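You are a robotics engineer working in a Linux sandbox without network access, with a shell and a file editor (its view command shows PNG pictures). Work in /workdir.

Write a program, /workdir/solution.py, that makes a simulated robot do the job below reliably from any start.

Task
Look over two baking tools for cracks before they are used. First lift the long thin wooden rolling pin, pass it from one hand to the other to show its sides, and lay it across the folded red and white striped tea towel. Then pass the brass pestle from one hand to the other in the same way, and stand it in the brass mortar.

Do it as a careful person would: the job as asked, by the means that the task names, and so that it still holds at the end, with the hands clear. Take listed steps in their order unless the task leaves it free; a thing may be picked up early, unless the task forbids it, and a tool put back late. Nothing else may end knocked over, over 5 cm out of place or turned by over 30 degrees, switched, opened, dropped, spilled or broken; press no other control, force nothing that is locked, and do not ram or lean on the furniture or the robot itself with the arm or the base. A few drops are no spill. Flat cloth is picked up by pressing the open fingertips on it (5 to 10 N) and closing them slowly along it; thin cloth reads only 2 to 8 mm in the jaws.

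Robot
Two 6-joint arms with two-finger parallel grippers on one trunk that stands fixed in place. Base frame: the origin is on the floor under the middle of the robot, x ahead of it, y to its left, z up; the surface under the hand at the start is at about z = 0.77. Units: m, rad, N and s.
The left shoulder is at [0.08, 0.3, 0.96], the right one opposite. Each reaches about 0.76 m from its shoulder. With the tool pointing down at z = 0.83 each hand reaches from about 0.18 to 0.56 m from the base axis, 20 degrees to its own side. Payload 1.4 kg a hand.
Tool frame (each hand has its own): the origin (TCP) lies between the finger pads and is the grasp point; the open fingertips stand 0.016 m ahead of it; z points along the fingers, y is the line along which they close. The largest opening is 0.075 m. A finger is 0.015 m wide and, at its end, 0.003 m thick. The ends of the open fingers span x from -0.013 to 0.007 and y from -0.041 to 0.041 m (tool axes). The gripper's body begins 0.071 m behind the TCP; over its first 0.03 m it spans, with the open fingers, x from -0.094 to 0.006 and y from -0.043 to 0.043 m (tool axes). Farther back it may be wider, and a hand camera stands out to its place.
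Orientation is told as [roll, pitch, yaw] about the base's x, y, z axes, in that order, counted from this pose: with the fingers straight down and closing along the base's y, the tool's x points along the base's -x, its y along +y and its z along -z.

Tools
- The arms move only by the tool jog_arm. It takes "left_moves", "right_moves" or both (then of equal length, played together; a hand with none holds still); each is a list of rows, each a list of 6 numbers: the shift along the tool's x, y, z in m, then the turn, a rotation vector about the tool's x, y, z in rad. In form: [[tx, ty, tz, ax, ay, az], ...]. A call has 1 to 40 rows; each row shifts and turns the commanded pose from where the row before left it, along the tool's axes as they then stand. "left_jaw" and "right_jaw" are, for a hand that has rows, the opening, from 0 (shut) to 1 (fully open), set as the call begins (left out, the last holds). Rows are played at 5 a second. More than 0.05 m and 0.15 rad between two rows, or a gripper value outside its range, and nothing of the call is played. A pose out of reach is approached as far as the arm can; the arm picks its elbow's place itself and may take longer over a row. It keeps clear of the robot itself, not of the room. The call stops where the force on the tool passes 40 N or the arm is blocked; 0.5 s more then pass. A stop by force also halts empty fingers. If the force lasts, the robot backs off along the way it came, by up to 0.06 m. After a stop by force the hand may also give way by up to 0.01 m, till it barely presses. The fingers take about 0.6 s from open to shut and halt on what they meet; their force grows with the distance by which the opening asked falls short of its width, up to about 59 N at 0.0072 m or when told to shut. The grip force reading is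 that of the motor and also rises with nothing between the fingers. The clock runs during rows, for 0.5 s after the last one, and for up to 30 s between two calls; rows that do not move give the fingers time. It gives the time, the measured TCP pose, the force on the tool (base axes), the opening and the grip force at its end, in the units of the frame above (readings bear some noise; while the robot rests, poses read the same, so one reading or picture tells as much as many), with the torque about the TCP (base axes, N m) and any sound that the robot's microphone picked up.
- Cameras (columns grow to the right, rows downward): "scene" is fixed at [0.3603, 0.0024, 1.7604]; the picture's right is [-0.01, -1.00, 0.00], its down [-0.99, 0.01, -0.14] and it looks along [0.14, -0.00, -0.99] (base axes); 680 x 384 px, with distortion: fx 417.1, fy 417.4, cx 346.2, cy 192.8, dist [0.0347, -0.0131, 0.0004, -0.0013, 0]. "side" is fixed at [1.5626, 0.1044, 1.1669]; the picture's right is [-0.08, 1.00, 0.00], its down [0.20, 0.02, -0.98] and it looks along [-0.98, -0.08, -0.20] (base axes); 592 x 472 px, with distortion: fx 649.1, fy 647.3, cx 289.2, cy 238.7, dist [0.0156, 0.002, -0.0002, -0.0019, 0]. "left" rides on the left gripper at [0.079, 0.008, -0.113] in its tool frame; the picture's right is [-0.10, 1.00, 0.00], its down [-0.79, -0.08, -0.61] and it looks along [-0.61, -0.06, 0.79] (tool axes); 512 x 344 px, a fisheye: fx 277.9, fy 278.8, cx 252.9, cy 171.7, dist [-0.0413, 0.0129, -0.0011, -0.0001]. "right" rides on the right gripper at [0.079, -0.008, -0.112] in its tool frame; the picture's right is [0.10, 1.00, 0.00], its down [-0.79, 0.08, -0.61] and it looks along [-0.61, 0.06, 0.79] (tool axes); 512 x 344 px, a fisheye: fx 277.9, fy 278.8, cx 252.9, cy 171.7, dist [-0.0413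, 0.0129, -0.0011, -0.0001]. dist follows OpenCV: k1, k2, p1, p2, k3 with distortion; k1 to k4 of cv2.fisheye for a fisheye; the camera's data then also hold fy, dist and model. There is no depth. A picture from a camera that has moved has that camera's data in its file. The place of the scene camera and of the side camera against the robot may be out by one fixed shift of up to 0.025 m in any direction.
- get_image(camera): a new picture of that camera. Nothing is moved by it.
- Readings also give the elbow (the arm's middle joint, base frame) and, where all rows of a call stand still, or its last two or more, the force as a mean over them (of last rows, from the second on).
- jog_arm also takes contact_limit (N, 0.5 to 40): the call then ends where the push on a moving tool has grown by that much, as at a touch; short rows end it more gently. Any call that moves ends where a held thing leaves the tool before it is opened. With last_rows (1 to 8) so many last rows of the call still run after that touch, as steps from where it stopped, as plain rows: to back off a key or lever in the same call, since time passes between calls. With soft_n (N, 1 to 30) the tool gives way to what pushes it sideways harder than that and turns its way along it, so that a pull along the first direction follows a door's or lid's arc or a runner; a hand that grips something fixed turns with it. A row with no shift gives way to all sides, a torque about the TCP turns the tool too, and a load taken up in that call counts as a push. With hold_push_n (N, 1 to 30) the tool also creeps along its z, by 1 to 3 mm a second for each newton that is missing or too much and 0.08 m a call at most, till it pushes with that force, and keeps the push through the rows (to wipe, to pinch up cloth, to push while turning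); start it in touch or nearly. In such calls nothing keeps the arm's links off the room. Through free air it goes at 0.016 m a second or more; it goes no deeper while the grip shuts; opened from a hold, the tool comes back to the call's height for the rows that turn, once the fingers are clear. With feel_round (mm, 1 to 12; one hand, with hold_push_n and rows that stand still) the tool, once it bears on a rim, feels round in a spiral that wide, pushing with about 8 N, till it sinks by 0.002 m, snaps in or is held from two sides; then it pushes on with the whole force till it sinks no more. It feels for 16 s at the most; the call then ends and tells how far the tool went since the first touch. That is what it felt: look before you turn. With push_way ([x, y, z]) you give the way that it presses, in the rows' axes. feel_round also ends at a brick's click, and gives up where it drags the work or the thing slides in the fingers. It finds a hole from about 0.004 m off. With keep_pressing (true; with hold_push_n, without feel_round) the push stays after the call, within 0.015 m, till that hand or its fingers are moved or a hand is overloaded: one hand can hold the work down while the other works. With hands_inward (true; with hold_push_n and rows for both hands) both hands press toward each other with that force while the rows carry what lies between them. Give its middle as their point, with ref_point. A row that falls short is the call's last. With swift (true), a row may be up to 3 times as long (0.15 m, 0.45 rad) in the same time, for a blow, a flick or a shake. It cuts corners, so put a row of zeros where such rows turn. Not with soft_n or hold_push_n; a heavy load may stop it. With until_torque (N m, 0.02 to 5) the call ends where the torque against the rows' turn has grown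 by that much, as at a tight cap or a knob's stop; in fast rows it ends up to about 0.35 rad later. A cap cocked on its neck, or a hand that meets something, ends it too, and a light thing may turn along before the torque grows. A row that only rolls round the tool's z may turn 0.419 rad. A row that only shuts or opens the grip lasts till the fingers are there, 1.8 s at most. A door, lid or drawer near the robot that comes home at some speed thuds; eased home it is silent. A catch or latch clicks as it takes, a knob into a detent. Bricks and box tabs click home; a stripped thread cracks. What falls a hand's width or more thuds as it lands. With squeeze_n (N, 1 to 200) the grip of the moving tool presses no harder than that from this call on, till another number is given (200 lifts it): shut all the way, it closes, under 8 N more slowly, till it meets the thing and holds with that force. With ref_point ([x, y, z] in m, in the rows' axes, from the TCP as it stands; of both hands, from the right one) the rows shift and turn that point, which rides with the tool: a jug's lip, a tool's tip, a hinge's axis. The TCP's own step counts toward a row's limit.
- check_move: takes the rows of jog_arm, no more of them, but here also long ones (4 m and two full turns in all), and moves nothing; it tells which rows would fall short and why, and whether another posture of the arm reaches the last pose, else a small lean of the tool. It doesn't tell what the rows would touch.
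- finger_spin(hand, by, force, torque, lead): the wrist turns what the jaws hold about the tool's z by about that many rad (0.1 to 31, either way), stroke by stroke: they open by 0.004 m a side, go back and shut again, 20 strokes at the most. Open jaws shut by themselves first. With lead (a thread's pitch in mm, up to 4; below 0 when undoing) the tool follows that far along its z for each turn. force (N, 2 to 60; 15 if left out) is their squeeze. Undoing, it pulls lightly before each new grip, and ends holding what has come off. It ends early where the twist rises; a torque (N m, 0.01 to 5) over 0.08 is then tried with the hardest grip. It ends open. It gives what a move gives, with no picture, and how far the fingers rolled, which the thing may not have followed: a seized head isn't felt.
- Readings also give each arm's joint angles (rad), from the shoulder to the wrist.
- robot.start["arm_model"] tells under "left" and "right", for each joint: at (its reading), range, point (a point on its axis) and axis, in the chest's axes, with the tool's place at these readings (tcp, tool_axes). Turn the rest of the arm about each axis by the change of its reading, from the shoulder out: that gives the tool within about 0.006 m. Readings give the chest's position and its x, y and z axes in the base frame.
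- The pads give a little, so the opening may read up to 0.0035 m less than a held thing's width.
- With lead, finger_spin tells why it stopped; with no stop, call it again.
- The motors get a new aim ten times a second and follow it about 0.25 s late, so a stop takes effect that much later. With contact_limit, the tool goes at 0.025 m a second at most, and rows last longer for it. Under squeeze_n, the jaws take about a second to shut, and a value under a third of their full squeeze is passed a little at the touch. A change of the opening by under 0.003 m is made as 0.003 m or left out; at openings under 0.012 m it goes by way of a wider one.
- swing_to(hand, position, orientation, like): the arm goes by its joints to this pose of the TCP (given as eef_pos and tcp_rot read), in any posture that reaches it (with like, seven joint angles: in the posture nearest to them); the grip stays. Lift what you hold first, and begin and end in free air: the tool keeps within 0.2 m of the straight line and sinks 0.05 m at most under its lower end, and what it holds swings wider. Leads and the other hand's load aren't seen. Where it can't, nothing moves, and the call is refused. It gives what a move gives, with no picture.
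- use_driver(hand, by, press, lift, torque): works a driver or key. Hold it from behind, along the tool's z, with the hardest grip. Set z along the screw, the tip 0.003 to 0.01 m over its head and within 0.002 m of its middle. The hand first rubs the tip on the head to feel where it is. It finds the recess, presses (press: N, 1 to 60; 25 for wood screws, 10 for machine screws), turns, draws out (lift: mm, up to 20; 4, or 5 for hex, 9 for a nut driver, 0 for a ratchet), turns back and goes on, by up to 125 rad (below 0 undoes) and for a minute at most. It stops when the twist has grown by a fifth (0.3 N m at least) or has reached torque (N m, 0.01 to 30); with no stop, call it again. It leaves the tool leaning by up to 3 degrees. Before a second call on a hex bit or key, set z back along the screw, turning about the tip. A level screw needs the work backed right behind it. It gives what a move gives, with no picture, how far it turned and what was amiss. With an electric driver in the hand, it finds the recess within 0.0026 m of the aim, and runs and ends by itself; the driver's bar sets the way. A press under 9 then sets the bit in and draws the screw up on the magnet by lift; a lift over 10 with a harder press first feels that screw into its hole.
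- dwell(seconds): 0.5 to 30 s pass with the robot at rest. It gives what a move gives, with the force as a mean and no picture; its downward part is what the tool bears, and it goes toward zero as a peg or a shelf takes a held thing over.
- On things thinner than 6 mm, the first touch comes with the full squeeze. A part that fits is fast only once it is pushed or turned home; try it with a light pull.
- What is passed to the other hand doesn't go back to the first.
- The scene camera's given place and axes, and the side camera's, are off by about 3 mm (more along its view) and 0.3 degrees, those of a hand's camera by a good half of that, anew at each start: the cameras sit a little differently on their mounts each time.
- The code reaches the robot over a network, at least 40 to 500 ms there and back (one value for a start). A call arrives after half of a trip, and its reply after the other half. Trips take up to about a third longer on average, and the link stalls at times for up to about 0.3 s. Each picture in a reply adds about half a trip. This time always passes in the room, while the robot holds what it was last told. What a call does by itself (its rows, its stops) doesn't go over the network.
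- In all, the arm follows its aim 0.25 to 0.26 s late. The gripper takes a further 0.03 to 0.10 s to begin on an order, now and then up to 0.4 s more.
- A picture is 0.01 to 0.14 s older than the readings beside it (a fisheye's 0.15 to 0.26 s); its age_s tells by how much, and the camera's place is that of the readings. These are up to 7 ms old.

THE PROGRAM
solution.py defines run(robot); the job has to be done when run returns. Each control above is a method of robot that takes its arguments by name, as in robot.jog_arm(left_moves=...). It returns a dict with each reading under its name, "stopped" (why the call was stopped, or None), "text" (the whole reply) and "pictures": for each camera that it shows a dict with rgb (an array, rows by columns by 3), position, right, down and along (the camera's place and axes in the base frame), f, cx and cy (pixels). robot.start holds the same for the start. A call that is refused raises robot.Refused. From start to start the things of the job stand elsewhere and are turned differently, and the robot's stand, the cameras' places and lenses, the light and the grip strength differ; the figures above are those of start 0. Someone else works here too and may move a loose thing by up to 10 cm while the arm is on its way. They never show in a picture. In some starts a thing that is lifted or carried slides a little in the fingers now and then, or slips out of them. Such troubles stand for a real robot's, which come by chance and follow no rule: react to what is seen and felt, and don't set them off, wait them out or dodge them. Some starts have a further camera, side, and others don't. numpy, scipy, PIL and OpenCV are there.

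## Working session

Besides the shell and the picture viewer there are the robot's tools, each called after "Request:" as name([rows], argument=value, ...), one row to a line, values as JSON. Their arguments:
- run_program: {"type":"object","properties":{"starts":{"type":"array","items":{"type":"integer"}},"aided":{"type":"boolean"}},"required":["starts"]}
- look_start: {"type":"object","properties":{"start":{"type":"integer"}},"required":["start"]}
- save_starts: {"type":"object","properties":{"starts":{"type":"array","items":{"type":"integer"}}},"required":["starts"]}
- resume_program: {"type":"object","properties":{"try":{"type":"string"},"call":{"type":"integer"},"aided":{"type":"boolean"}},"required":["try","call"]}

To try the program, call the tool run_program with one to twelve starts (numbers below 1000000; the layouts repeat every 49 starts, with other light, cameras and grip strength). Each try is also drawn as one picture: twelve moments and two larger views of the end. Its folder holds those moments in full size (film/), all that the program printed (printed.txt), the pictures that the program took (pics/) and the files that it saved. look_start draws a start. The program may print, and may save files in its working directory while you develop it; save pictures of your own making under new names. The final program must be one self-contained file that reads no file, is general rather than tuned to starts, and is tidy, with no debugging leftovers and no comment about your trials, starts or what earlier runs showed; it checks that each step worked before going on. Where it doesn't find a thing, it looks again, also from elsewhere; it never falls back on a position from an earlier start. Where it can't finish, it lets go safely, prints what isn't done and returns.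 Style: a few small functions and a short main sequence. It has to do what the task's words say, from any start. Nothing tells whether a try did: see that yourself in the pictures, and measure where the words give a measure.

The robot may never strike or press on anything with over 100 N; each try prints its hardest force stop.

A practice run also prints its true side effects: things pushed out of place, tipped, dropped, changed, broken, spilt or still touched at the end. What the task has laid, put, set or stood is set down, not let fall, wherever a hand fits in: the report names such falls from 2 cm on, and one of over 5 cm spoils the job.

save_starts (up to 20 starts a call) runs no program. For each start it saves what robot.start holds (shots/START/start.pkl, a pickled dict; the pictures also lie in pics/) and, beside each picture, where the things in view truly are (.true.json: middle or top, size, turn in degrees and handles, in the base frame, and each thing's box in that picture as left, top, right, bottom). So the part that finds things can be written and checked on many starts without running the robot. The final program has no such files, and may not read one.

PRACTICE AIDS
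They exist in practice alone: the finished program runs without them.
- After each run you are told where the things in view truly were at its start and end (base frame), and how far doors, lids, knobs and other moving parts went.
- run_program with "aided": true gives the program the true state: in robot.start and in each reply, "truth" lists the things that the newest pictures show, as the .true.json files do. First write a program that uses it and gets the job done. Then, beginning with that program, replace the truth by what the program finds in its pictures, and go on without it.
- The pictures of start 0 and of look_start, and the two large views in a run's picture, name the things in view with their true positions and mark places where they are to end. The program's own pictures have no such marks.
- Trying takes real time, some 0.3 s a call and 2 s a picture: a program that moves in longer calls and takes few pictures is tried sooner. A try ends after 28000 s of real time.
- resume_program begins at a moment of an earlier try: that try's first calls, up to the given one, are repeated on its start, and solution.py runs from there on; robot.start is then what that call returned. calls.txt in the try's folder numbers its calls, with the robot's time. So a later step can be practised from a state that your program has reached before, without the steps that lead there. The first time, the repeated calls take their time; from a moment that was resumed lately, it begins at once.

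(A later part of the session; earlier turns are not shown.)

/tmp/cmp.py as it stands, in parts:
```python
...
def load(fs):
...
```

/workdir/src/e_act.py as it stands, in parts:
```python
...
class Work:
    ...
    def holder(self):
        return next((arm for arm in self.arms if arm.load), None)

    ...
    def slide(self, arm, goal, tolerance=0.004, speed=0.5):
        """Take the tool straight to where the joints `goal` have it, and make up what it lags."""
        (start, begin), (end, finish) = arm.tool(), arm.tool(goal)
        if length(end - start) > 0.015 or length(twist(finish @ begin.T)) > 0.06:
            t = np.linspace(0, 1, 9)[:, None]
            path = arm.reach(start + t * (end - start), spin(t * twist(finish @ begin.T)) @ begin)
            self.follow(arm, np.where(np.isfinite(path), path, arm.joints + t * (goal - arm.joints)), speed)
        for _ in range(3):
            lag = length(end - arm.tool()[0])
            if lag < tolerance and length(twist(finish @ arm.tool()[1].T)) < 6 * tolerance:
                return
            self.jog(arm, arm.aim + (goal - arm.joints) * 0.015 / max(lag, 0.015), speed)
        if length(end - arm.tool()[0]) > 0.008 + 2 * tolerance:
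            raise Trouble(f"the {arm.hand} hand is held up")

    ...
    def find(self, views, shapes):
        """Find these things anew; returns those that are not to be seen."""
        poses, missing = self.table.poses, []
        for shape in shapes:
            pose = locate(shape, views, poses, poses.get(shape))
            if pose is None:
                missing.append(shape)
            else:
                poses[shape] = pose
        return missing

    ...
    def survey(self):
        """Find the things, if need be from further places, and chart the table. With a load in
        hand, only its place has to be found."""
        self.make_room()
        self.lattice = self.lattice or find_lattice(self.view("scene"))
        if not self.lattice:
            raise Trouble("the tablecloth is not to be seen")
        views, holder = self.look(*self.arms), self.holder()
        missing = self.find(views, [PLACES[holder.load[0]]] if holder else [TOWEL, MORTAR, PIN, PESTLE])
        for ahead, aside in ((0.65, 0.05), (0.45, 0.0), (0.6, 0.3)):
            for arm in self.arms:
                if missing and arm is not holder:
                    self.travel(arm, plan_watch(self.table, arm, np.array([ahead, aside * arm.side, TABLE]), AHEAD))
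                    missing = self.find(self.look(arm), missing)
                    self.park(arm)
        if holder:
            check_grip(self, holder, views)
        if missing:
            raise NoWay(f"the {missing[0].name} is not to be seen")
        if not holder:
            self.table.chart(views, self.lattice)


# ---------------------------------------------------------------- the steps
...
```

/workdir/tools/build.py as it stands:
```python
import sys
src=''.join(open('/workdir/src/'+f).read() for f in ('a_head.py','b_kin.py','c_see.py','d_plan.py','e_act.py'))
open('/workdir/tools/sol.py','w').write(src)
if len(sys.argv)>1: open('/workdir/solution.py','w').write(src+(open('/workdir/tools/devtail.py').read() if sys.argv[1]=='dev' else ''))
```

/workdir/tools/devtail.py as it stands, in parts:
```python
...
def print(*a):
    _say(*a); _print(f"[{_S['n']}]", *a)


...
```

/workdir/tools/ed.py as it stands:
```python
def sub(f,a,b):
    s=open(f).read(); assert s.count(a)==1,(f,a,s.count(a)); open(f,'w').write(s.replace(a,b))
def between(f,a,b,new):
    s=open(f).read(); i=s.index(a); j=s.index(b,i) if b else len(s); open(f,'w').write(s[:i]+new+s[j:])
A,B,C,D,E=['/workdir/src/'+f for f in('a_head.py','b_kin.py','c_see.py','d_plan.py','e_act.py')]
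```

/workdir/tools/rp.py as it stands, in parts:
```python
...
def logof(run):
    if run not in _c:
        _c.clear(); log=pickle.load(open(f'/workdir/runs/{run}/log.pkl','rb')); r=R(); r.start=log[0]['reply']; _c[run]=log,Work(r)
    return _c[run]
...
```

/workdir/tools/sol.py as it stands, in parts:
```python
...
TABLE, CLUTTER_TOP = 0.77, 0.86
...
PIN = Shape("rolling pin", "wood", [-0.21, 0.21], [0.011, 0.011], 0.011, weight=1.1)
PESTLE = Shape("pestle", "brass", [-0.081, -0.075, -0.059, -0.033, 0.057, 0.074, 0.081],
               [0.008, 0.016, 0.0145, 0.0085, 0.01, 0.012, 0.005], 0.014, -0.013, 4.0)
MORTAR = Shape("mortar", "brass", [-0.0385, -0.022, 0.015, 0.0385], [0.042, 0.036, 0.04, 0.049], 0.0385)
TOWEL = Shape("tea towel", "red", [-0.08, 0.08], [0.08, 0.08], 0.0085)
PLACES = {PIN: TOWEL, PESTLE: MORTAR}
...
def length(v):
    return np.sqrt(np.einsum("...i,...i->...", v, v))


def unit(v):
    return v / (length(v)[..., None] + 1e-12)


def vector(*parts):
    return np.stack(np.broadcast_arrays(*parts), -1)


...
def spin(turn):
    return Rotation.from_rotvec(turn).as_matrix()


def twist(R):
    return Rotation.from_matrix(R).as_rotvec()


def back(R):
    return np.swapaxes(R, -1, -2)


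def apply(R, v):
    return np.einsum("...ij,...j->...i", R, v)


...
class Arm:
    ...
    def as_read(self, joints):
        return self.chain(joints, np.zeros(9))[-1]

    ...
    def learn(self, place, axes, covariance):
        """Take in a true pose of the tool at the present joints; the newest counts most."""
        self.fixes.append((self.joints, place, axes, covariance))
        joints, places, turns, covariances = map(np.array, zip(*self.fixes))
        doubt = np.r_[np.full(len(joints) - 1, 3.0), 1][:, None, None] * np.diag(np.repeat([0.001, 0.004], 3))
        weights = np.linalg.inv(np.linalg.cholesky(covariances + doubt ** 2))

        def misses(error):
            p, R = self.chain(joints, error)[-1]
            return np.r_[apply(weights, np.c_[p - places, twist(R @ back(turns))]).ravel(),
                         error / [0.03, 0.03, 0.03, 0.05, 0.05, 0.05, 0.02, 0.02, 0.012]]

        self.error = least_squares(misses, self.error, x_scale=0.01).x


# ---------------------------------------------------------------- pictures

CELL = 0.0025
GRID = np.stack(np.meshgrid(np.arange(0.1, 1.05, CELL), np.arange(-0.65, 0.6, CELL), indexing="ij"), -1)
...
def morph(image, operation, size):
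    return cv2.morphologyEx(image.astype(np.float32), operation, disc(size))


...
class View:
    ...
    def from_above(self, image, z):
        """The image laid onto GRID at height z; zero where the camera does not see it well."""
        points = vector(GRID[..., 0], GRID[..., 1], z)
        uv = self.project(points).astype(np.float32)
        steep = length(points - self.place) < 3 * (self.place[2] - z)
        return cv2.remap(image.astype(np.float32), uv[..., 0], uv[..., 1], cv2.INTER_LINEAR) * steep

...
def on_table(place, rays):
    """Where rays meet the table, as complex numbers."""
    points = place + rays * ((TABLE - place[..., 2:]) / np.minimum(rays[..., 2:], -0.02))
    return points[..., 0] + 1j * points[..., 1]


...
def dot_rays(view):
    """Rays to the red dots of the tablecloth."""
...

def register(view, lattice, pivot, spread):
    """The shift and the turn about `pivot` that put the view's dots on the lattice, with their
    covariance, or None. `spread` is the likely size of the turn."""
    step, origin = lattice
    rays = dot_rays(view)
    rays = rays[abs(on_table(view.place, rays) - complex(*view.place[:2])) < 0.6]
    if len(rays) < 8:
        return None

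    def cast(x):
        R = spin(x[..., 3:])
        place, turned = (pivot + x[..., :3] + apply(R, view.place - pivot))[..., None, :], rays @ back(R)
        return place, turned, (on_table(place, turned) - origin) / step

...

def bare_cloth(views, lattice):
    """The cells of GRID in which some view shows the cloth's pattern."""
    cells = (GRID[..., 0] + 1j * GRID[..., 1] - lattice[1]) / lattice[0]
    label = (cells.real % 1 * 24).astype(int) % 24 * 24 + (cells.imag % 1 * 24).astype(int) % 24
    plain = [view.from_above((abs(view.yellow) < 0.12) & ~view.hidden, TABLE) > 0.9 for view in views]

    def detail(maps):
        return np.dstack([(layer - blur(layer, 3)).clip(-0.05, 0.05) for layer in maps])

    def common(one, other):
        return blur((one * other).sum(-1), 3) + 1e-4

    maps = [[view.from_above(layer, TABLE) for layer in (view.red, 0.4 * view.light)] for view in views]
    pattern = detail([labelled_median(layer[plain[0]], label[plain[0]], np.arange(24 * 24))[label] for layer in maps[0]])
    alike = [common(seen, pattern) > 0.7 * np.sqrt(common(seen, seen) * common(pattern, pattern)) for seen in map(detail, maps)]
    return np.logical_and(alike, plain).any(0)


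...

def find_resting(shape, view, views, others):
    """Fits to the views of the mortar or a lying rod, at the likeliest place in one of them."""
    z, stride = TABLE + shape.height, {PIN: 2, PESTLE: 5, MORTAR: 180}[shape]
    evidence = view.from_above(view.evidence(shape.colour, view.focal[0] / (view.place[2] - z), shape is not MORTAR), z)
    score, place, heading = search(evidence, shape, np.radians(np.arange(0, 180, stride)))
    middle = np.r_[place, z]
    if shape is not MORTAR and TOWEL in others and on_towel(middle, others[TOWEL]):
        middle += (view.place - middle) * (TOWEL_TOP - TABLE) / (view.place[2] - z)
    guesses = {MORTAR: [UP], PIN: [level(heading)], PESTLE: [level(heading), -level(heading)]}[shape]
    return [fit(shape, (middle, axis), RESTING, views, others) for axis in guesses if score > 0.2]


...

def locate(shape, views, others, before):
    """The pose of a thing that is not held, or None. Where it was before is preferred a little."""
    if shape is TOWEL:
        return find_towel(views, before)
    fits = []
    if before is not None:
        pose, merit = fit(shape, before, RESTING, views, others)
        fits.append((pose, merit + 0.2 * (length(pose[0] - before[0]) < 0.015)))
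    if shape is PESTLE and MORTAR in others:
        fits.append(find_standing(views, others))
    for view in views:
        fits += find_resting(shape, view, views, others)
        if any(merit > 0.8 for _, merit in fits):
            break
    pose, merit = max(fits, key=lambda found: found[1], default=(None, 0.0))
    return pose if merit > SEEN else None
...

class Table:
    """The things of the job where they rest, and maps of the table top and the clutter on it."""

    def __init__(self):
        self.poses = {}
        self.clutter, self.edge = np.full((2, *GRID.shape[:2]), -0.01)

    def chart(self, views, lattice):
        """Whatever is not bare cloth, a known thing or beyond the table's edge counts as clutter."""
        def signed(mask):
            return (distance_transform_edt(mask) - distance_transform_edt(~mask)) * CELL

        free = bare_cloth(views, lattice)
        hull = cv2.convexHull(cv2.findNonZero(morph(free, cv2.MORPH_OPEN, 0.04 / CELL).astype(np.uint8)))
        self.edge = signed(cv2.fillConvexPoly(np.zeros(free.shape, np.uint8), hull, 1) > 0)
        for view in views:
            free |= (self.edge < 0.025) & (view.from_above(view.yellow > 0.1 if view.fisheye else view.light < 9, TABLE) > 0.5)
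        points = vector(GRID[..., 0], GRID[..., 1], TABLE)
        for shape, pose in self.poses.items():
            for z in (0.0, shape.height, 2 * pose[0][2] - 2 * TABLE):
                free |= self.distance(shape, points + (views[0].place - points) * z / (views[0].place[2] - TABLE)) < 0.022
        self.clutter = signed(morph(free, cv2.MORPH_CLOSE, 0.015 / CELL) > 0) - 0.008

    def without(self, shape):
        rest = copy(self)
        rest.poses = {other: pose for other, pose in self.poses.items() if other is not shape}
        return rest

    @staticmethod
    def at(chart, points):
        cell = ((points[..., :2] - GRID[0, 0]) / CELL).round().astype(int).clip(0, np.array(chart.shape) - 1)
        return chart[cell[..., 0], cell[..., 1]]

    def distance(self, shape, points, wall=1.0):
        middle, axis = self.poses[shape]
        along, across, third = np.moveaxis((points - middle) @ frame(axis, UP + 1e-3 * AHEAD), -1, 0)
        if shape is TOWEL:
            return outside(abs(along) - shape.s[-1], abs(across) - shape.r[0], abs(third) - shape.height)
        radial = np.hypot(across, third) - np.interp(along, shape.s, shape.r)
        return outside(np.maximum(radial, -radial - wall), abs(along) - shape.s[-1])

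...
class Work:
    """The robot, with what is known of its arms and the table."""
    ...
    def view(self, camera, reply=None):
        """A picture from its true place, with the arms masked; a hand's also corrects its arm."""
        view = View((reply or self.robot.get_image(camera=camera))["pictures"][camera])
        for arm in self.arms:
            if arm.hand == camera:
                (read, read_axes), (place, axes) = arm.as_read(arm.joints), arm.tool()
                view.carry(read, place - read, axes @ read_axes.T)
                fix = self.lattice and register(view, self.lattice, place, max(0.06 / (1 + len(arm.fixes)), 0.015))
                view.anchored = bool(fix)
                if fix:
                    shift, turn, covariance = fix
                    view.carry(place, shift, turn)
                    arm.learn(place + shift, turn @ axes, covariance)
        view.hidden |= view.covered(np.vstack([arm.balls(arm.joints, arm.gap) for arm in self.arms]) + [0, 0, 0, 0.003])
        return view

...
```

```bash
cd /workdir && export OMP_NUM_THREADS=1 && cp -r src src_019 && PYTHONPATH=tools python - <<'E'
from ed import *
sub(C,"""    for _ in range(3):
        cells = cast(x)[2]
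""","""    for _ in range(3):
        whole = np.round(complex(*x[:2]) / step) * step
        x[:2] -= whole.real, whole.imag
        cells = cast(x)[2]
""")
E
python tools/build.py; grep -v "plan_route" runs/019_start1474/dev.txt | cut -c1-260 | head -30; echo; grep -v "plan_route" runs/019_start1485/dev.txt | cut -c1-260 | head -40;  python tools/ev.py pin 019_start1474:7 019_start1485:10
```

```text
[  0   0.0] register [ -2.9 -12.9   1.9][1.  0.8 1.5]
[  0   0.0] register none
[  1   3.3] slide left miss[ 0.2  0.7 -1.4][-0.1  0.1  0.1] F[ 0.7  0.1 -1.4]
[  3   8.9] slide right miss[ 1.1  0.  -1.5][ 0.   0.1 -0.1] F[-1.5  0.2 -2. ]
[  5  11.9] register [-0.9 -2.1 -1.3][-0.7 -0.2 -0.1]
[  6  11.9] register [-34.1  -4.1   4. ][-3.  -2.2 -1.1]
[  7  11.9] fit rol m0.73
[  7  11.9] fit rol m0.80
[  7  11.9] fit pes m-0.36
[  7  11.9] find mor[531 195 808] err[0. 0. 0.] tilt0 | tea[650 -85 778]h5 s0.0 err[-5.4 -0.3  0.5] tilt0 | rol[ 287 -371  782]h140 s-0.1 err[-188.  -395.5    1.1] tilt0 | pes[428 121 783]h38 s-0.0 err[ 0.9  0.6 -0.7] tilt91
[  7  11.9] plan_take left 1044.5
[  7  11.9] plan_goal right 19.6 st129 ln10.4 w-1 off[0. 0. 0.]
[  7  11.9] plan_take right 5.4
[  7  11.9] plan_goal left 30.5 st116 ln-10.5 w1 off[0. 0. 0.]
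[  7  11.9] plan_take right 5.4
[  9  23.9] register none
[ 10  23.9] fit rol m0.12
[ 10  23.9] find rol[475  24 781]h47 s-0.0 err[-0.  -0.2  0.1] tilt0
[ 10  23.9] Trouble: the rolling pin is no longer where it was
[ 13  31.6] register [-0.4  0.  -0. ][-0.1 -0.1  0. ]
[ 14  31.6] register none
[ 15  31.6] fit pes m0.19
[ 15  31.6] find mor[532 196 808] err[ 0.3  0.3 -0.1] tilt0 | tea[650 -85 778]h5 s0.0 err[-5.4 -0.3  0.5] tilt0 | rol[474  23 781]h47 s-0.0 err[-1.2 -1.5 -0.1] tilt0 | pes[428 121 784]h38 s-0.1 err[ 0.7  0.6 -0.5] tilt91
[ 15  31.6] plan_take left 3.9
[ 15  31.6] plan_goal right 19.7 st127 ln10.6 w-1 off[ 0.  0. -0.]
[ 15  31.6] plan_take right 4.0
[ 15  31.6] plan_goal left 25.9 st134 ln17.2 w-1 off[0. 0. 0.]
[ 15  31.6] plan_take left 3.9
[ 17  42.6] register [ 1.9  1.1 -3.2][ 1.  -0.1  0. ]
[ 18  42.6] fit rol m0.79

[  0   0.0] register [-9.1 25.  -2.8][ 0.4  3.2 -1.4]
[  0   0.0] register [-7.8 21.2  2.9][-0.  -0.7  1.6]
[  1   3.0] slide left miss[ 1.   0.3 -1.2][ 0.  -0.1 -0.1] F[ 0.2  0.6 -2. ]
[  3   8.9] slide right miss[-0.2  0.6 -0.2][-0.1  0.1  0.1] F[-4.7 -1.8 -4.3]
[  5  12.0] register none
[  6  12.0] register [-2.1  0.8  0.3][-0.2 -0.3 -0.1]
[  7  12.0] fit pes m-0.70
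[  7  12.0] find mor[769 -18 809] err[0.  0.  0.6] tilt0 | tea[ 473 -238  778]h15 s0.0 err[0.9 2.  0.5] tilt0 | rol[529  52 781]h45 s0.0 err[ 0.  -1.6 -0.1] tilt9 | pes[695  84 784]h-52 s-0.0 err[ 1.4 -2.8 -0.2] tilt91
[  7  12.0] plan_take left 4.4
[  7  12.0] plan_goal right 14.4 st114 ln6.0 w1 off[-0.  0.  0.]
[  7  12.0] plan_take right 4.1
[  7  12.0] plan_goal left 25.4 st130 ln18.0 w-1 off[0. 0. 0.]
[  7  12.0] plan_take left 4.4
[  9  23.9] register [-3.3  5.5  0.6][1.1 0.3 0.3]
[ 10  23.9] find rol[529  52 781]h45 s0.0 err[ 0.1 -1.8  0.1] tilt9
[ 10  23.9] check_place 0.3 rol[529  52 781]h45 s0.0 err[ 0.1 -1.8  0.1] tilt9
[ 10  23.9] plan_take left 3.2
[ 10  23.9] slide left miss[-0.7  4.9  3.6][ 0.3  0.6 -0.2] F[-7.3  5.1 -1. ]
[ 12  30.2] !!  None
[ 12  30.2] Trouble: stopped in row 3 (left hand): the force on the tool passed its limit at 40 N (the readings are from after the stop); the commanded pose is now the measured one
[ 13  32.7] slide left miss[-0.1  1.9 -4.4][0.4 0.8 0. ] F[-0.3  0.3 -1.3]
[ 16  39.6] register [17.2  7.8  1.2][-1.1  0.5 -2.4]
[ 17  39.6] register [-0.4 -0.9  0.4][ 0.  -0.1 -0.2]
[ 18  39.6] fit pes m-0.89
[ 18  39.6] find mor[769 -18 809] err[-0.1 -0.5  0.6] tilt0 | tea[ 473 -238  778]h15 s0.0 err[0.9 2.  0.5] tilt0 | rol[529  52 781]h45 s0.0 err[-0.  -1.5  0.2] tilt9 | pes[695  84 783]h-52 s-0.0 err[ 1.5 -2.8 -0.6] tilt91
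[ 18  39.6] plan_take left 4.4
[ 18  39.6] plan_goal right 14.5 st112 ln4.8 w1 off[0. 0. 0.]
[ 18  39.6] plan_take right 4.1
[ 18  39.6] plan_goal left 25.4 st135 ln17.3 w-1 off[0. 0. 0.]
[ 18  39.6] plan_take left 4.4
[ 20  51.5] register [-0.6  2.2 -0.3][ 0.6 -0.4  0.7]
[ 21  51.5] find rol[529  52 781]h45 s0.0 err[ 0.1 -1.8  0.4] tilt9
[ 21  51.5] check_place 0.3 rol[529  52 781]h45 s0.0 err[ 0.1 -1.8  0.4] tilt9
[ 21  51.5] plan_take left 3.2
[ 21  51.5] slide left miss[-1.2  4.2  1.7][-0.4  0.8  0.6] F[-2.   2.1  0.3]
[ 22  57.4] slide left miss[0.3 1.5 1.5][-0.2 -0.   0.1] F[-3.7  2.8  0.1]
[ 23  59.4] clasp left gap20.8 st-3 ln20.1 w1 off[2.7 0.  7.5] rol[529  52 782]h45 s0.0 err[-0.7 -1.   0.8] tilt9
[ 24  63.0] slide left miss[-0.5  3.1 -4.1][ 0.4  0.8 -0.1] F[-0.7  1.1 -3.3]
[ 24  63.0] plan_goal right 14.5 st112 ln4.8 w1 off[0. 0. 0.]
[ 27  71.5] register [ 2.5 -0.  -4.5][ 0.7 -0.  -0. ]
019_start1474:7 [np.float64(0.72), np.float64(0.8)] [ 287.4 -371.3  782.1] [0.48, 0.039, 0.781]
019_start1485:10 [np.float64(0.93), np.float64(0.93)] [528.8  51.7 781.1] [0.536, 0.03, 0.781]
```

View /workdir/view/out.png

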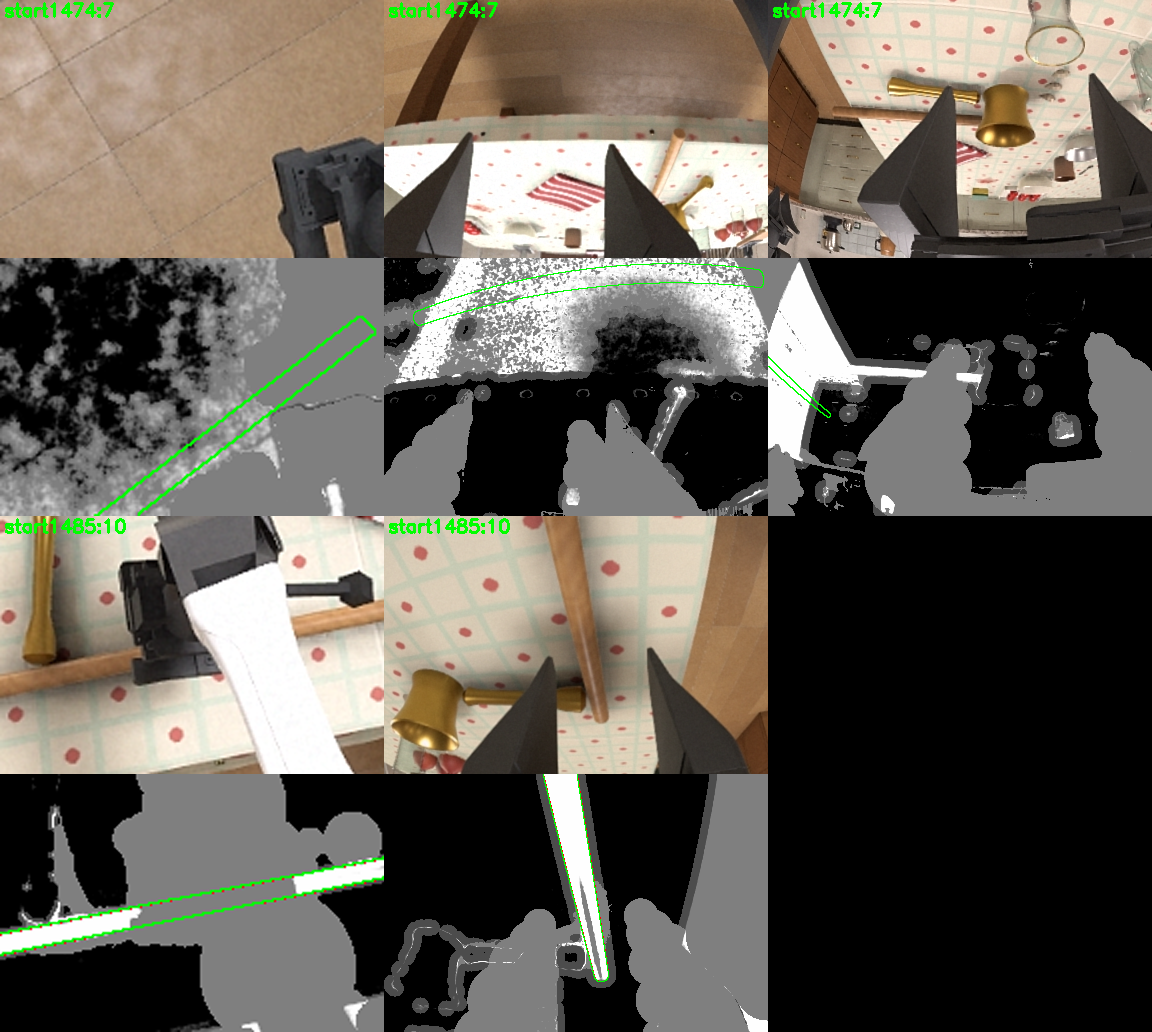

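```bash
cd /workdir && export OMP_NUM_THREADS=1 && python - <<'E'
import sys; sys.path.insert(0,'tools')
from rp import *
log,w=logof('019_start1485')
for e in log[8:15]:
    if e['kind']=='jog':
        r=e['reply']; k=[a for a in e['args'] if 'moves' in a][0]; h=k.split('_')[0]
        rows=np.array(e['args'][k])
        print(e['n'],h,len(rows),'sum',rows.sum(0)[:3]*1000,np.degrees(rows.sum(0)[3:]),'pos',np.array(r[h+'_eef_pos'])*1000,'rot',np.degrees(r[h+'_tcp_rot']),'F',r[h+'_force'],'gap',r[h+'_finger_gap'],'err',e['err'][0][:6]*57.3,e['err'][0][6:]*1000)
        print('    q',np.degrees(r[h+'_joint angles']), 'aim',np.degrees(e['aim'][0]))
E
```

```text
8 left 23 sum [ -72.2 -332.2  131.3] [-14.7   1.6 -76. ] pos [501.3   8.9 884.3] rot [ -6.  -19.3  48.1] F [-7.3, 5.1, -1.0] gap 0.0499 err [ 0.4  0.6  0.6  1.9 -0.5  1.6] [ 2.4 19.7  0.8]
    q [ 34.6  60.    0.   35.5  75.7 108.3  80.2] aim [-34.8  60.8  35.   76.1 -18.7 -80.8]
11 left 9 sum [  2.5 -15.8  90.6] [ 1.6 -0.1 -0.3] pos [538.7  10.1 801.3] rot [ -7.7 -19.8  48.8] F [-8.1, 4.5, 0.1] gap 0.0499 err [ 0.2  0.7 -0.3  3.7 -1.1  1.3] [ 2.5 22.1 -2.1]
    q [ 32.3  70.3   0.   34.5  63.9 108.2  78. ] aim [-32.2  70.5  35.5  63.4 -18.1 -77.8]
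12 left 5 sum [2.9 5.8 3.1] [-1.   0.3  0.4] pos [538.    8.9 796.3] rot [ -7.7 -19.8  48.7] F [10.4, -6.5, -0.9] gap 0.0499 err [ 0.2  0.7 -0.3  3.7 -1.1  1.3] [ 2.5 22.1 -2.1]
    q [ 32.5  70.7   0.   34.9  63.3 108.2  78. ] aim [-32.2  70.1  37.1  63.2 -18.1 -77.9]
13 left 8 sum [-10.9   1.9 -77.2] [ 0.9 -0.1 -0.3] pos [517.4   9.6 858.7] rot [ -6.8 -19.5  48.4] F [-0.3, 0.3, -1.3] gap 0.0499 err [ 0.2  0.7 -0.3  3.7 -1.1  1.3] [ 2.5 22.1 -2.1]
    q [ 33.6  63.9   0.   34.   72.3 108.2  79.2] aim [-33.9  62.   34.9  71.6 -18.4 -79.5]
14 left 23 sum [  56.5  342.  -140.3] [12.7 -0.2 76.1] pos [298.  402.2 970.4] rot [  0.  -24.1 -29.8] F [2.5, 0.5, 1.8] gap 0.075 err [ 0.2  0.7 -0.3  3.7 -1.1  1.3] [ 2.5 22.1 -2.1]
    q [-28.4 -10.    0.  115.6  61.1  69.7 -55.8] aim [ 28.6 -10.8 116.7  60.2  21.4  56. ]
```

```bash
cd /workdir && export OMP_NUM_THREADS=1 && python - <<'E'
import glob,re,numpy as np
np.set_printoptions(precision=1,suppress=True,linewidth=200)
rows=[];none=0
for f in sorted(glob.glob('runs/01[6-9]*/dev.txt')):
    for l in open(f):
        m=re.match(r'\[\s*(\d+)\s+[\d.]+\] register (.*)',l)
        if not m or int(m[1])==0: continue
        if 'none' in m[2]: none+=1; continue
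        v=[float(x) for x in re.findall(r'-?\d+\.?\d*',m[2])]
        rows.append(v)
        if np.linalg.norm(v[:3])>11: print(f[5:-8],m[1],v)
a=np.array(rows); print(len(a),none); print(np.percentile(np.linalg.norm(a[:,:3],axis=1),[50,90,95,99]), np.percentile(np.linalg.norm(a[:,3:],axis=1),[50,90,95,99]))
E
cat tools/bench.py
```

```text
016_start1108 9 [-6.7, -15.8, 1.4, -2.1, -1.4, 2.2]
016_start1159 5 [6.8, 10.6, -0.7, -1.4, 0.3, -1.5]
016_start1159 20 [7.2, -7.0, -7.3, -1.7, -0.1, -0.2]
016_start1210 5 [-1.8, 11.1, 24.2, 0.8, 1.8, 0.2]
016_start1210 9 [5.1, -9.2, -6.0, 0.4, 0.4, 0.8]
016_start1261 65 [-7.4, 7.6, 3.4, -0.1, -0.3, -1.6]
017_start18 5 [-10.9, 20.1, 7.9, -0.3, -0.9, 0.2]
017_start18 9 [16.9, 4.9, -5.5, 0.7, 0.4, -0.0]
017_start18 42 [-8.0, 6.7, 5.9, -0.3, -0.8, -0.0]
019_start1474 6 [-34.1, -4.1, 4.0, -3.0, -2.2, -1.1]
019_start1474 27 [15.2, -17.8, -12.0, -2.0, 0.2, 1.5]
019_start1474 37 [3.0, 10.8, -0.1, -0.2, -1.4, 0.4]
019_start1474 86 [-10.9, 5.9, 4.1, -0.1, -1.3, -1.8]
019_start1476 9 [-10.9, -0.2, -1.5, 1.0, 0.5, 0.8]
019_start1484 6 [-13.8, 10.6, 4.7, -1.7, -0.8, -1.4]
019_start1485 16 [17.2, 7.8, 1.2, -1.1, 0.5, -2.4]
019_start1490 5 [-9.7, 18.7, 11.9, -0.5, -0.2, 0.4]
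019_start1494 5 [7.3, 6.7, 6.9, -0.2, 0.9, -1.1]
019_start1495 5 [6.4, 10.6, -1.6, -0.9, 0.3, -1.3]
019_start1506 6 [-9.3, 7.1, -1.0, 0.4, -0.2, -0.9]
500 77
[ 2.7  6.9  9.8 19. ] [0.5 1.1 1.4 2.2]
# bench.py runs... : replay the looks; locate from the true-ish pose, from a displaced pose and from scratch
import sys,time,os; sys.path.insert(0,'/workdir/tools')
from rp import *
import sol
fits=[]; _fit=sol.fit
def fit(*a):
    r=_fit(*a); fits.append(r); return r
sol.fit=fit
rng=np.random.default_rng(1)
for run in sys.argv[1:]:
    ref=None; good={}; seen=set()
    for ns in looks(run):
        log,w=logof(run); e=[x for x in log if x.get('n')==ns[-1]][0]
        key=(len(ns),tuple((np.array(e['joints'])/0.1).round().ravel()),tuple(str(x['centre']) for x in (e['reply']['truth']['things'] if isinstance(e['reply']['truth'],dict) else e['reply']['truth']) if x['name'] in N.values()))
        if key in seen: continue
        seen.add(key)
        w,views,t=replay(run,ns); av=[v for v in views if v.anchored]; P=dict(w.table.poses); t0=time.time()
        if ref is None:
            P[MORTAR]=locate(MORTAR,av,{},None); ref=(P[MORTAR][0]-t[N[MORTAR]]['centre'])*[1,1,0]
        def err(sh,p): return length(p[0]-ref-t[N[sh]]['centre'])*1000
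        o=f"{run} {ns[-1]} v{len(views)}a{len(av)}"; h=w.holder(); parked=all(abs(a.joints[1]+0.18)<0.1 for a in w.arms)
        if h and N[h.load[0]] in t:
            fits.clear(); g=find_held(*h.load,h.tool(),av,P); x=99 if g is None else err(h.load[0],carried(g,h.tool()))
            o+=f" | held {h.load[0].name[:3]} m{fits[-1][1]:.2f} e{x:.0f} prior{err(h.load[0],carried(h.load[1],h.tool())):.0f}"+(' BAD' if x>12 else '')
            shapes=[MORTAR] if h.load[0] is PESTLE else []
        elif parked: shapes=[MORTAR,PIN,PESTLE]
        else: shapes=[min((s for s in (PIN,PESTLE) if N[s] in t),key=lambda s:min(length(a.tool()[0]-t[N[s]]['centre']) for a in w.arms))]
        for sh in shapes:
            if N[sh] not in t: continue
            b=good.get(sh)
            if b is not None and err(sh,b)>15: b=None
            others={k:v for k,v in {**P,**good}.items() if k is not sh and (k is TOWEL or N[k] not in t or err(k,v)<20) and not (h and k is h.load[0])}
            cases=[('',b)]
            if b is not None and not parked:
                a=rng.uniform(0,7); d=level(a) if rng.random()<.6 or sh is MORTAR else unit(b[1]*[1,1,0])*rng.choice([-1,1])
                cases.append(('moved',(b[0]+rng.uniform(.03,.1)*d,spin(UP*rng.normal()*.15*(rng.random()<.5))@b[1])))
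            for name,before in cases:
                fits.clear(); p=locate(sh,av,others,before)
                right=max([m for q,m in fits if err(sh,q)<12],default=-9); wrong=max([m for q,m in fits if err(sh,q)>=12],default=-9)
                flip=p is not None and b is not None and sh is PESTLE and p[1]@b[1]<0
                o+=f" | {sh.name[:3]}{name} {right:.2f}/{wrong:.2f} "+('NONE'+(' BAD' if not name else '') if p is None else f"e{err(sh,p):.0f}"+(' BAD' if err(sh,p)>12 or flip else ''))
                if not name and p is not None and err(sh,p)<12 and (parked or sh not in good): good[sh]=p
        print(o,f'{time.time()-t0:.1f}s',flush=True)
```

```bash
cd /workdir && export OMP_NUM_THREADS=1 && cp tools/sol.py tools/sol_old.py && PYTHONPATH=tools python - <<'E'
from ed import *
between(C,"def register(view","def bare_cloth",'''def register(view, lattice, pivot, play, spread):
    """The shift and the turn about `pivot` that put the view's dots on the lattice, with their
    covariance, or None. `play` and `spread` are their likely sizes."""
    step, origin = lattice
    rays = dot_rays(view)
    rays = rays[abs(on_table(view.place, rays) - complex(*view.place[:2])) < 0.6]
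    if len(rays) < 8:
        return None

    def cast(x):
        R = spin(x[..., 3:])
        place, turned = (pivot + x[..., :3] + apply(R, view.place - pivot))[..., None, :], rays @ back(R)
        return place, turned, (on_table(place, turned) - origin) / step

    def misses(x, cells):
        place, turned, _ = cast(x)
        nodes = np.round(cells) * step + origin
        return (unit(vector(nodes.real, nodes.imag, TABLE) - place) - turned) * view.focal[0]

    tries = np.random.default_rng(0).normal(size=(8000, 6)) * [0, 0, 0.003, spread, spread, 1.4 * spread]
    cells = cast(tries)[2]
    waves = np.exp(2j * np.pi * np.stack([cells.real, cells.imag])) @ rays[:, 2] / rays[:, 2].sum()
    slips = [1, 1j] @ np.angle(waves) / (2 * np.pi) * step
    best = np.argmax(abs(waves).sum(0) - 0.02 * abs(slips / play) ** 2)
    x = tries[best] - [slips[best].real, slips[best].imag, 0, 0, 0, 0]
    for _ in range(3):
        whole = np.round(complex(*x[:2]) / step) * step
        x[:2] -= whole.real, whole.imag
        cells = cast(x)[2]
        result = least_squares(lambda y: np.r_[misses(y, cells).ravel(), y / [play, play, 0.005, *[2 * spread] * 3]],
                               x, loss="cauchy", f_scale=1.5, x_scale=0.01)
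        x = result.x
    if (length(misses(x, cast(x)[2])) < 1.5).sum() < max(8, 0.6 * len(rays)) or length(x[:3]) > 3 * play:
        return None
    return x[:3], spin(x[3:]), np.linalg.inv(result.jac.T @ result.jac)


''')
sub(E,"""                fix = self.lattice and register(view, self.lattice, place, max(0.06 / (1 + len(arm.fixes)), 0.015))
""","""                play = 0.005 if arm.fixes or arm.other.fixes else 0.015
                fix = self.lattice and register(view, self.lattice, place, play, max(0.06 / (1 + len(arm.fixes)), 0.015))
""")
sub(B,"""        self.error = least_squares(misses, self.error, x_scale=0.01).x
""","""        self.error = least_squares(misses, self.error, x_scale=0.01).x
        if not self.other.fixes:
            self.other.error[6:] = place - self.as_read(self.joints)[0]
""")
E
python tools/build.py; cat > tools/t_reg2.py <<'E'
# t_reg2.py module runs... : replay all registrations with learning
import sys,pickle,glob,importlib; sys.path.insert(0,'/workdir/tools')
sol=importlib.import_module(sys.argv[1]); np=sol.np
np.set_printoptions(precision=1,suppress=True,linewidth=200)
class R: pass
regs=[]; _r=sol.register
def reg(view,*a):
    r=_r(view,*a); rays=sol.dot_rays(view); n=(abs(sol.on_table(view.place,rays)-complex(*view.place[:2]))<0.6).sum() if len(rays) else 0
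    regs.append((r,n)); return r
sol.register=reg
out=[]
for f in sorted(sum([glob.glob(f'/workdir/runs/{g}/log.pkl') for g in sys.argv[2:]],[])):
    log=pickle.load(open(f,'rb')); r=R(); r.start=log[0]['reply']; regs.clear(); w=sol.Work(r); run=f.split('/')[-2]
    for k,(g,n) in enumerate(regs): out.append((run,0,k,n,g))
    for e in log[1:]:
        if e['kind']=='pic' and e['args']['camera']!='scene':
            for a,q,g in zip(w.arms,e['joints'],e['gap']): a.joints,a.gap=q,g
            w.view(e['args']['camera'],e['reply']); out.append((run,e['n'],int(e['args']['camera']=='right'),regs[-1][1],regs[-1][0]))
pickle.dump(out,open(f'/tmp/reg_{sys.argv[1]}.pkl','wb'))
late=[o for o in out if o[1]>0]; ok=[o for o in late if o[4]]
print(sys.argv[1],len(late),'none',len(late)-len(ok),'none with>=20 dots',sum(o[3]>=20 for o in late if not o[4]),'start none',sum(not o[4] for o in out if o[1]==0))
good=[o for o in ok if o[3]>=25]
for s in (ok,good): print(len(s),np.percentile([sol.length(o[4][0])*1000 for o in s],[50,90,95,99,100]),np.percentile([np.degrees(sol.length(sol.twist(o[4][1]))) for o in s],[50,90,95,99,100]))
E
(python tools/t_reg2.py sol_old '01[6-9]*' & python tools/t_reg2.py sol '01[6-9]*'; wait)
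```

```text
sol 577 none 85 none with>=20 dots 0 start none 1
492 [ 2.3  5.7  7.2 11.  12.9] [0.5 1.  1.2 1.7 3.3]
328 [ 1.9  4.8  5.6  7.8 11.1] [0.5 0.9 1.  1.3 1.7]
sol_old 577 none 77 none with>=20 dots 0 start none 2
500 [ 2.6  6.8  9.8 19.  34.5] [0.5 1.1 1.4 2.2 3.9]
328 [ 1.9  5.1  5.9  8.9 11.2] [0.5 0.9 1.  1.4 1.7]
```

```bash
cd /workdir && export OMP_NUM_THREADS=1 && python - <<'E'
import pickle,sys; sys.path.insert(0,'tools')
from sol import *
np.set_printoptions(precision=1,suppress=True,linewidth=200)
a,b=[pickle.load(open(f'/tmp/reg_{m}.pkl','rb')) for m in ('sol_old','sol')]
f=lambda g:'none' if g is None else f"{g[0]*1000}{np.degrees(twist(g[1]))}"
for x,y in zip(a,b):
    if (x[4] is None)!=(y[4] is None) or (y[4] and y[1]>0 and length(y[4][0])>0.009) or x[0]=='019_start1474' and x[1]<40: print(*x[:4],y[3],f(x[4]),'->',f(y[4]))
print(np.bincount([y[3] for y in b if y[4] is None]))
E
```

```text
016_start1057 26 0 37 37 [ 0.8  4.4 -8.1][ 1.   0.1 -0. ] -> [ 0.8  4.4 -8. ][ 1.   0.1 -0.1]
016_start1159 20 1 18 18 [ 7.2 -7.  -7.3][-1.7 -0.1 -0.2] -> [ 6.9 -6.7 -7.3][-1.9 -0.3 -0.2]
016_start1210 5 0 12 12 [-1.8 11.1 24.2][0.8 1.8 0.2] -> none
016_start1261 6 1 15 15 none -> [-9.1  7.   2.9][ 0.1  0.2 -1. ]
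016_start1261 14 1 17 17 none -> [-6.3  3.9  0.4][-0.3 -0.5 -0.8]
016_start1261 68 1 32 32 [ 3.3 -6.9 -5.6][-1.1 -0.9  0. ] -> [ 2.3 -7.9 -5.8][-1.1 -0.9  0.2]
017_start18 5 0 9 9 [-10.9  20.1   7.9][-0.3 -0.9  0.2] -> none
017_start18 42 0 10 10 [-8.   6.7  5.9][-0.3 -0.8 -0. ] -> none
017_start18 52 0 10 10 [-5.1  4.5  1.4][-0.2 -0.4 -0. ] -> none
017_start18 57 0 11 11 [-4.2  2.7  1. ][-0.2 -0.3 -0. ] -> none
017_start18 93 0 10 10 [-3.8  3.6  0.6][-0.2 -0.4  0. ] -> none
017_start18 98 0 10 10 [-3.7  2.9  0.2][-0.2 -0.4  0. ] -> none
017_start18 103 0 10 10 [-3.   3.   0.1][-0.3 -0.3 -0. ] -> none
018_start110 260 1 16 16 [-6.7  7.1 -1.6][-0.4 -0.1  0.1] -> [-6.7  7.  -1.6][-0.3 -0.1  0.1]
019_start1474 0 0 36 36 [ -2.9 -12.9   1.9][1.  0.8 1.5] -> [ -2.9 -12.9   1.9][1.  0.8 1.5]
019_start1474 0 1 16 15 none -> [-5.6 -2.7  2.7][-1.1 -0.8  1.8]
019_start1474 5 0 47 47 [-0.9 -2.1 -1.3][-0.7 -0.2 -0.1] -> [-0.9 -2.1 -1.3][-0.7 -0.2 -0.1]
019_start1474 6 1 12 11 [-34.1  -4.1   4. ][-3.  -2.2 -1.1] -> none
019_start1474 9 1 10 9 none -> none
019_start1474 13 0 50 50 [-0.4  0.  -0. ][-0.1 -0.1  0. ] -> [-0.4 -0.  -0. ][-0.1 -0.1  0. ]
019_start1474 14 1 9 8 none -> none
019_start1474 17 0 24 24 [ 1.9  1.1 -3.2][ 1.  -0.1  0. ] -> [ 1.9  1.1 -3.1][ 1.  -0.1  0. ]
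019_start1474 26 0 22 22 [ 1.7 -1.3  0. ][ 0.3 -0.9 -0.2] -> [ 1.7 -1.3  0. ][ 0.3 -0.9 -0.2]
019_start1474 27 1 17 17 [ 15.2 -17.8 -12. ][-2.   0.2  1.5] -> [ 2.4 -5.2 -4.2][-0.7 -0.6 -0.2]
019_start1474 37 1 28 29 [ 3.  10.8 -0.1][-0.2 -1.4  0.4] -> [-3.1  7.1  0.3][ 0.4 -0.8  0. ]
019_start1474 38 0 33 33 [-1.3  1.5 -1.4][0.1 0.5 0.2] -> [-1.3  1.4 -1.4][0.2 0.5 0.2]
019_start1474 86 1 12 12 [-10.9   5.9   4.1][-0.1 -1.3 -1.8] -> [-10.1   3.8   2.2][ 0.5 -1.3 -1.2]
019_start1476 9 0 28 28 [-10.9  -0.2  -1.5][1.  0.5 0.8] -> [-10.9   0.   -1.9][0.9 0.5 0.8]
019_start1476 18 1 15 15 [-7.4 -4.6 -2.8][-0.6  0.3 -0.7] -> [-7.3 -4.6 -2.7][-0.6  0.3 -0.7]
019_start1483 80 1 15 15 none -> [-11.1   6.3   2. ][ 0.4 -1.4 -1.2]
019_start1484 6 1 17 17 [-13.8  10.6   4.7][-1.7 -0.8 -1.4] -> none
019_start1484 51 1 21 21 [-7.1  6.7  4.4][-0.5 -0.8 -1. ] -> [-8.2  7.   4.6][-0.3 -0.9 -1. ]
019_start1485 16 0 11 11 [17.2  7.8  1.2][-1.1  0.5 -2.4] -> [9.8 3.2 1.2][-0.8 -0.  -1.5]
019_start1490 5 0 11 11 [-9.7 18.7 11.9][-0.5 -0.2  0.4] -> none
019_start1495 9 0 22 22 [ 9.8  2.8 -0.7][ 0.1 -0.1  0.7] -> [ 8.9  3.1 -0.8][ 0.2 -0.1  0.6]
[32  0  0  0  0  0  3  9  7  9 10  6  4  0  3  1  0  2]
```

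```bash
cd /workdir && export OMP_NUM_THREADS=1 && PYTHONPATH=tools python - <<'E'
from ed import *
between(D,"class Table:","    def without",'''def signed(mask):
    return (distance_transform_edt(mask) - distance_transform_edt(~mask)) * CELL


class Table:
    """The things of the job where they rest, and maps of the table top and the clutter on it."""

    def __init__(self):
        self.poses = {}
        self.clutter, self.edge, self.bare = np.full((3, *GRID.shape[:2]), -0.01)

    def chart_top(self, views, lattice):
        """Find the table's edge, and what is bare cloth or lies beyond the edge."""
        self.bare = bare_cloth(views, lattice)
        hull = cv2.convexHull(cv2.findNonZero(morph(self.bare, cv2.MORPH_OPEN, 0.04 / CELL).astype(np.uint8)))
        self.edge = signed(cv2.fillConvexPoly(np.zeros(self.bare.shape, np.uint8), hull, 1) > 0)
        for view in views:
            self.bare |= (self.edge < 0.025) & (view.from_above(view.yellow > 0.1 if view.fisheye else view.light < 9, TABLE) > 0.5)

    def chart_clutter(self, eye):
        """Whatever is neither bare nor, as seen from `eye`, a known thing counts as clutter."""
        free, points = self.bare.copy(), vector(GRID[..., 0], GRID[..., 1], TABLE)
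        for shape, pose in self.poses.items():
            for z in (0.0, shape.height, 2 * pose[0][2] - 2 * TABLE):
                free |= self.distance(shape, points + (eye - points) * z / (eye[2] - TABLE)) < 0.022
        self.clutter = signed(morph(free, cv2.MORPH_CLOSE, 0.015 / CELL) > 0) - 0.008

''')
sub(C,"def find_resting(shape, view, views, others):","def find_resting(shape, view, views, others, top):")
sub(C,"np.radians(np.arange(0, 180, stride)))","np.radians(np.arange(0, 180, stride)), top - 1.0)")
sub(C,'''def locate(shape, views, others, before):
    """The pose of a thing that is not held, or None. Where it was before is preferred a little."""''','''def locate(shape, views, others, before, top):
    """The pose of a thing that rests on the cells `top`, or None. Its pose before is preferred a little."""''')
sub(C,"find_resting(shape, view, views, others)\n","find_resting(shape, view, views, others, top)\n")
sub(E,"locate(shape, views, poses, poses.get(shape))","locate(shape, views, poses, poses.get(shape), self.table.edge > -0.02)")
sub(E,"""        missing = self.find(views, [PLACES[holder.load[0]]] if holder else [TOWEL, MORTAR, PIN, PESTLE])
""","""        if not holder:
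            self.table.chart_top(views, self.lattice)
        missing = self.find(views, [PLACES[holder.load[0]]] if holder else [TOWEL, MORTAR, PIN, PESTLE])
""")
sub(E,"self.table.chart(views, self.lattice)","self.table.chart_clutter(views[0].place)")
E
python tools/build.py; ls tools; cat tools/t_plan.py; grep -n "chart\|locate(" tools/*.py | grep -v "^tools/sol"
```

```text
__pycache__
bench.py
build.py
carve.py
crop.py
dev2.py
dev3.py
devlib.py
devtail.py
e1.py
ed.py
err.py
err2.py
err3.py
ev.py
exp_sag.py
fake.py
kin.py
lib.py
lp.py
mk_tables.py
mont.py
ortho.py
pm.py
rp.py
sol.py
sol_old.py
summ.py
t_alias.py
t_c.py
t_ch.py
t_clut.py
t_held.py
t_held2.py
t_lag.py
t_loc.py
t_p.py
t_plan.py
t_reg2.py
t_rep.py
t_see.py
tj.py
tr.py
tsing.py
import sys,time,pickle; sys.path.insert(0,'tools')
from lib import load
from sol import *
np.set_printoptions(precision=2,suppress=True,linewidth=200)
SH={s.name:s for s in (PIN,PESTLE,MORTAR,TOWEL)}
def setup(s):
    d=pickle.load(open(f'shots/{s}/table.pkl','rb')); st=load(s)
    T=Table(); T.poses={SH[k]:v for k,v in d['poses'].items()}; T.clutter=d['true']; T.edge=d['edge']
    L,R=Arm('left',st),Arm('right',st); L.other,R.other=R,L
    for a,e in zip((L,R),d['err']): a.joints=PARKED*[a.side,1,1,1,a.side,a.side]; a.error=e
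    return T,L,R
def desc(g):
    m,a=g; st=-(m@a); return f"st{st*1000:.0f} ln{np.degrees(np.arcsin(abs(a[2])*np.sign(-a[0]*a[2]))):.0f} w{-np.sign(a[0]):.0f}"
def room(T,a,q,gap,load=None,partner=None):
    b=a.balls(q,gap); r=T.room(b)
    return r[:-2*len(FINGER)].min()*1000, np.minimum(q-LIMITS[0],LIMITS[1]-q).min()
if __name__=='__main__':
  for s in map(int,sys.argv[1:]):
    T,L,R=setup(s)
    for sh in (PIN,PESTLE):
        t0=time.time()
        for a in (L,R): a.joints=PARKED*[a.side,1,1,1,a.side,a.side]; a.load=None; a.gap=.075
        take={a:plan_take(T,a,sh,*LIFTING_GRIPS[sh]) for a in (L,R)}; pose=T.poses.pop(sh)
        goal={a:plan_goal(T,a,sh) for a in (L,R)}
        g=min((L,R),key=lambda a:take[a][0]+goal[a.other][0]); k=g.other
        o=f"{s:2d} {sh.name[:3]} take {take[L][0]:.0f}/{take[R][0]:.0f} goal {goal[L][0]:.0f}/{goal[R][0]:.0f} {g.hand[0]}"
        try:
            g.joints=take[g][1]; grip=in_hand(pose,g.tool()); g.gap=.02
            if sh is PIN and grip[0]@grip[1]<0: grip=grip[0],-grip[1]
            g.load=sh,grip; o+=' | '+desc(grip)+' r%.0f sl%.2f'%room(T,g,g.joints,OPENING)
            g.joints=plan_way(T,g,g.joints,g.gap,g.load,0.11)
            c,q,grip2=goal[k]; o+=' | '+desc(grip2)+' r%.0f sl%.2f'%room(T,k,q,OPENING)
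            gv,tk=plan_meeting(T,g,grip2); p,ax=carried(grip,g.tool(gv))
            o+=f" | meet {p} {ax} gap{apart(g.balls(gv,.02),k.balls(tk,OPENING)).min()*1000:.0f} sl{room(T,g,gv,.02)[1]:.2f},{room(T,k,tk,.02)[1]:.2f}"
            plan_route(T,g,gv); g.joints=gv; g.load=None; k.joints=tk; k.load=sh,grip2; k.gap=.02; g.gap=OPENING
            g.joints=plan_way(T,g,g.joints,g.gap,None,0.08); pk=PARKED*[g.side,1,1,1,g.side,g.side]; plan_route(T,g,pk); g.joints=pk
            sq=plan_way(T,k,q,.02,k.load,.09); plan_route(T,k,sq)
            T.poses[sh]=carried(grip2,k.tool(q)); o+=f" | put{T.poses[sh][0]-T.poses[TOWEL if sh is PIN else MORTAR][0]}{T.poses[sh][1]}"
        except Trouble as e: o+=' TROUBLE '+str(e)
        print(o,f'{time.time()-t0:.0f}s',flush=True)
tools/bench.py:19:            P[MORTAR]=locate(MORTAR,av,{},None); ref=(P[MORTAR][0]-t[N[MORTAR]]['centre'])*[1,1,0]
tools/bench.py:38:                fits.clear(); p=locate(sh,av,others,before)
tools/ev.py:15:        prior=P.pop(sh,None); locate(sh,[v for v in views if v.anchored],P,prior); best=max(fits,key=lambda f:f[1])
tools/mk_tables.py:1:# cache of poses and charts per layout (from the start pictures, poses replaced by truth)
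tools/mk_tables.py:13:    t0=time.time(); w.table.chart(views,w.lattice); print(s,round(time.time()-t0,2),end='; ')
tools/mk_tables.py:27:    cv2.imwrite(f'view/chart{s}.png',top[::-1,::-1])
tools/t_ch.py:6:    w.find(views,[TOWEL,MORTAR,PIN,PESTLE]); w.table.chart(av,w.lattice)
tools/t_ch.py:9:save('charts',[ims[i:i+3] for i in range(0,len(ims),3)],0.8)
tools/t_held.py:13:        m=locate(MORTAR,[v for v in views if v.anchored],{},w.table.poses[MORTAR]); ref=(m[0]-t[N[MORTAR]]['centre'])*[1,1,0]
```

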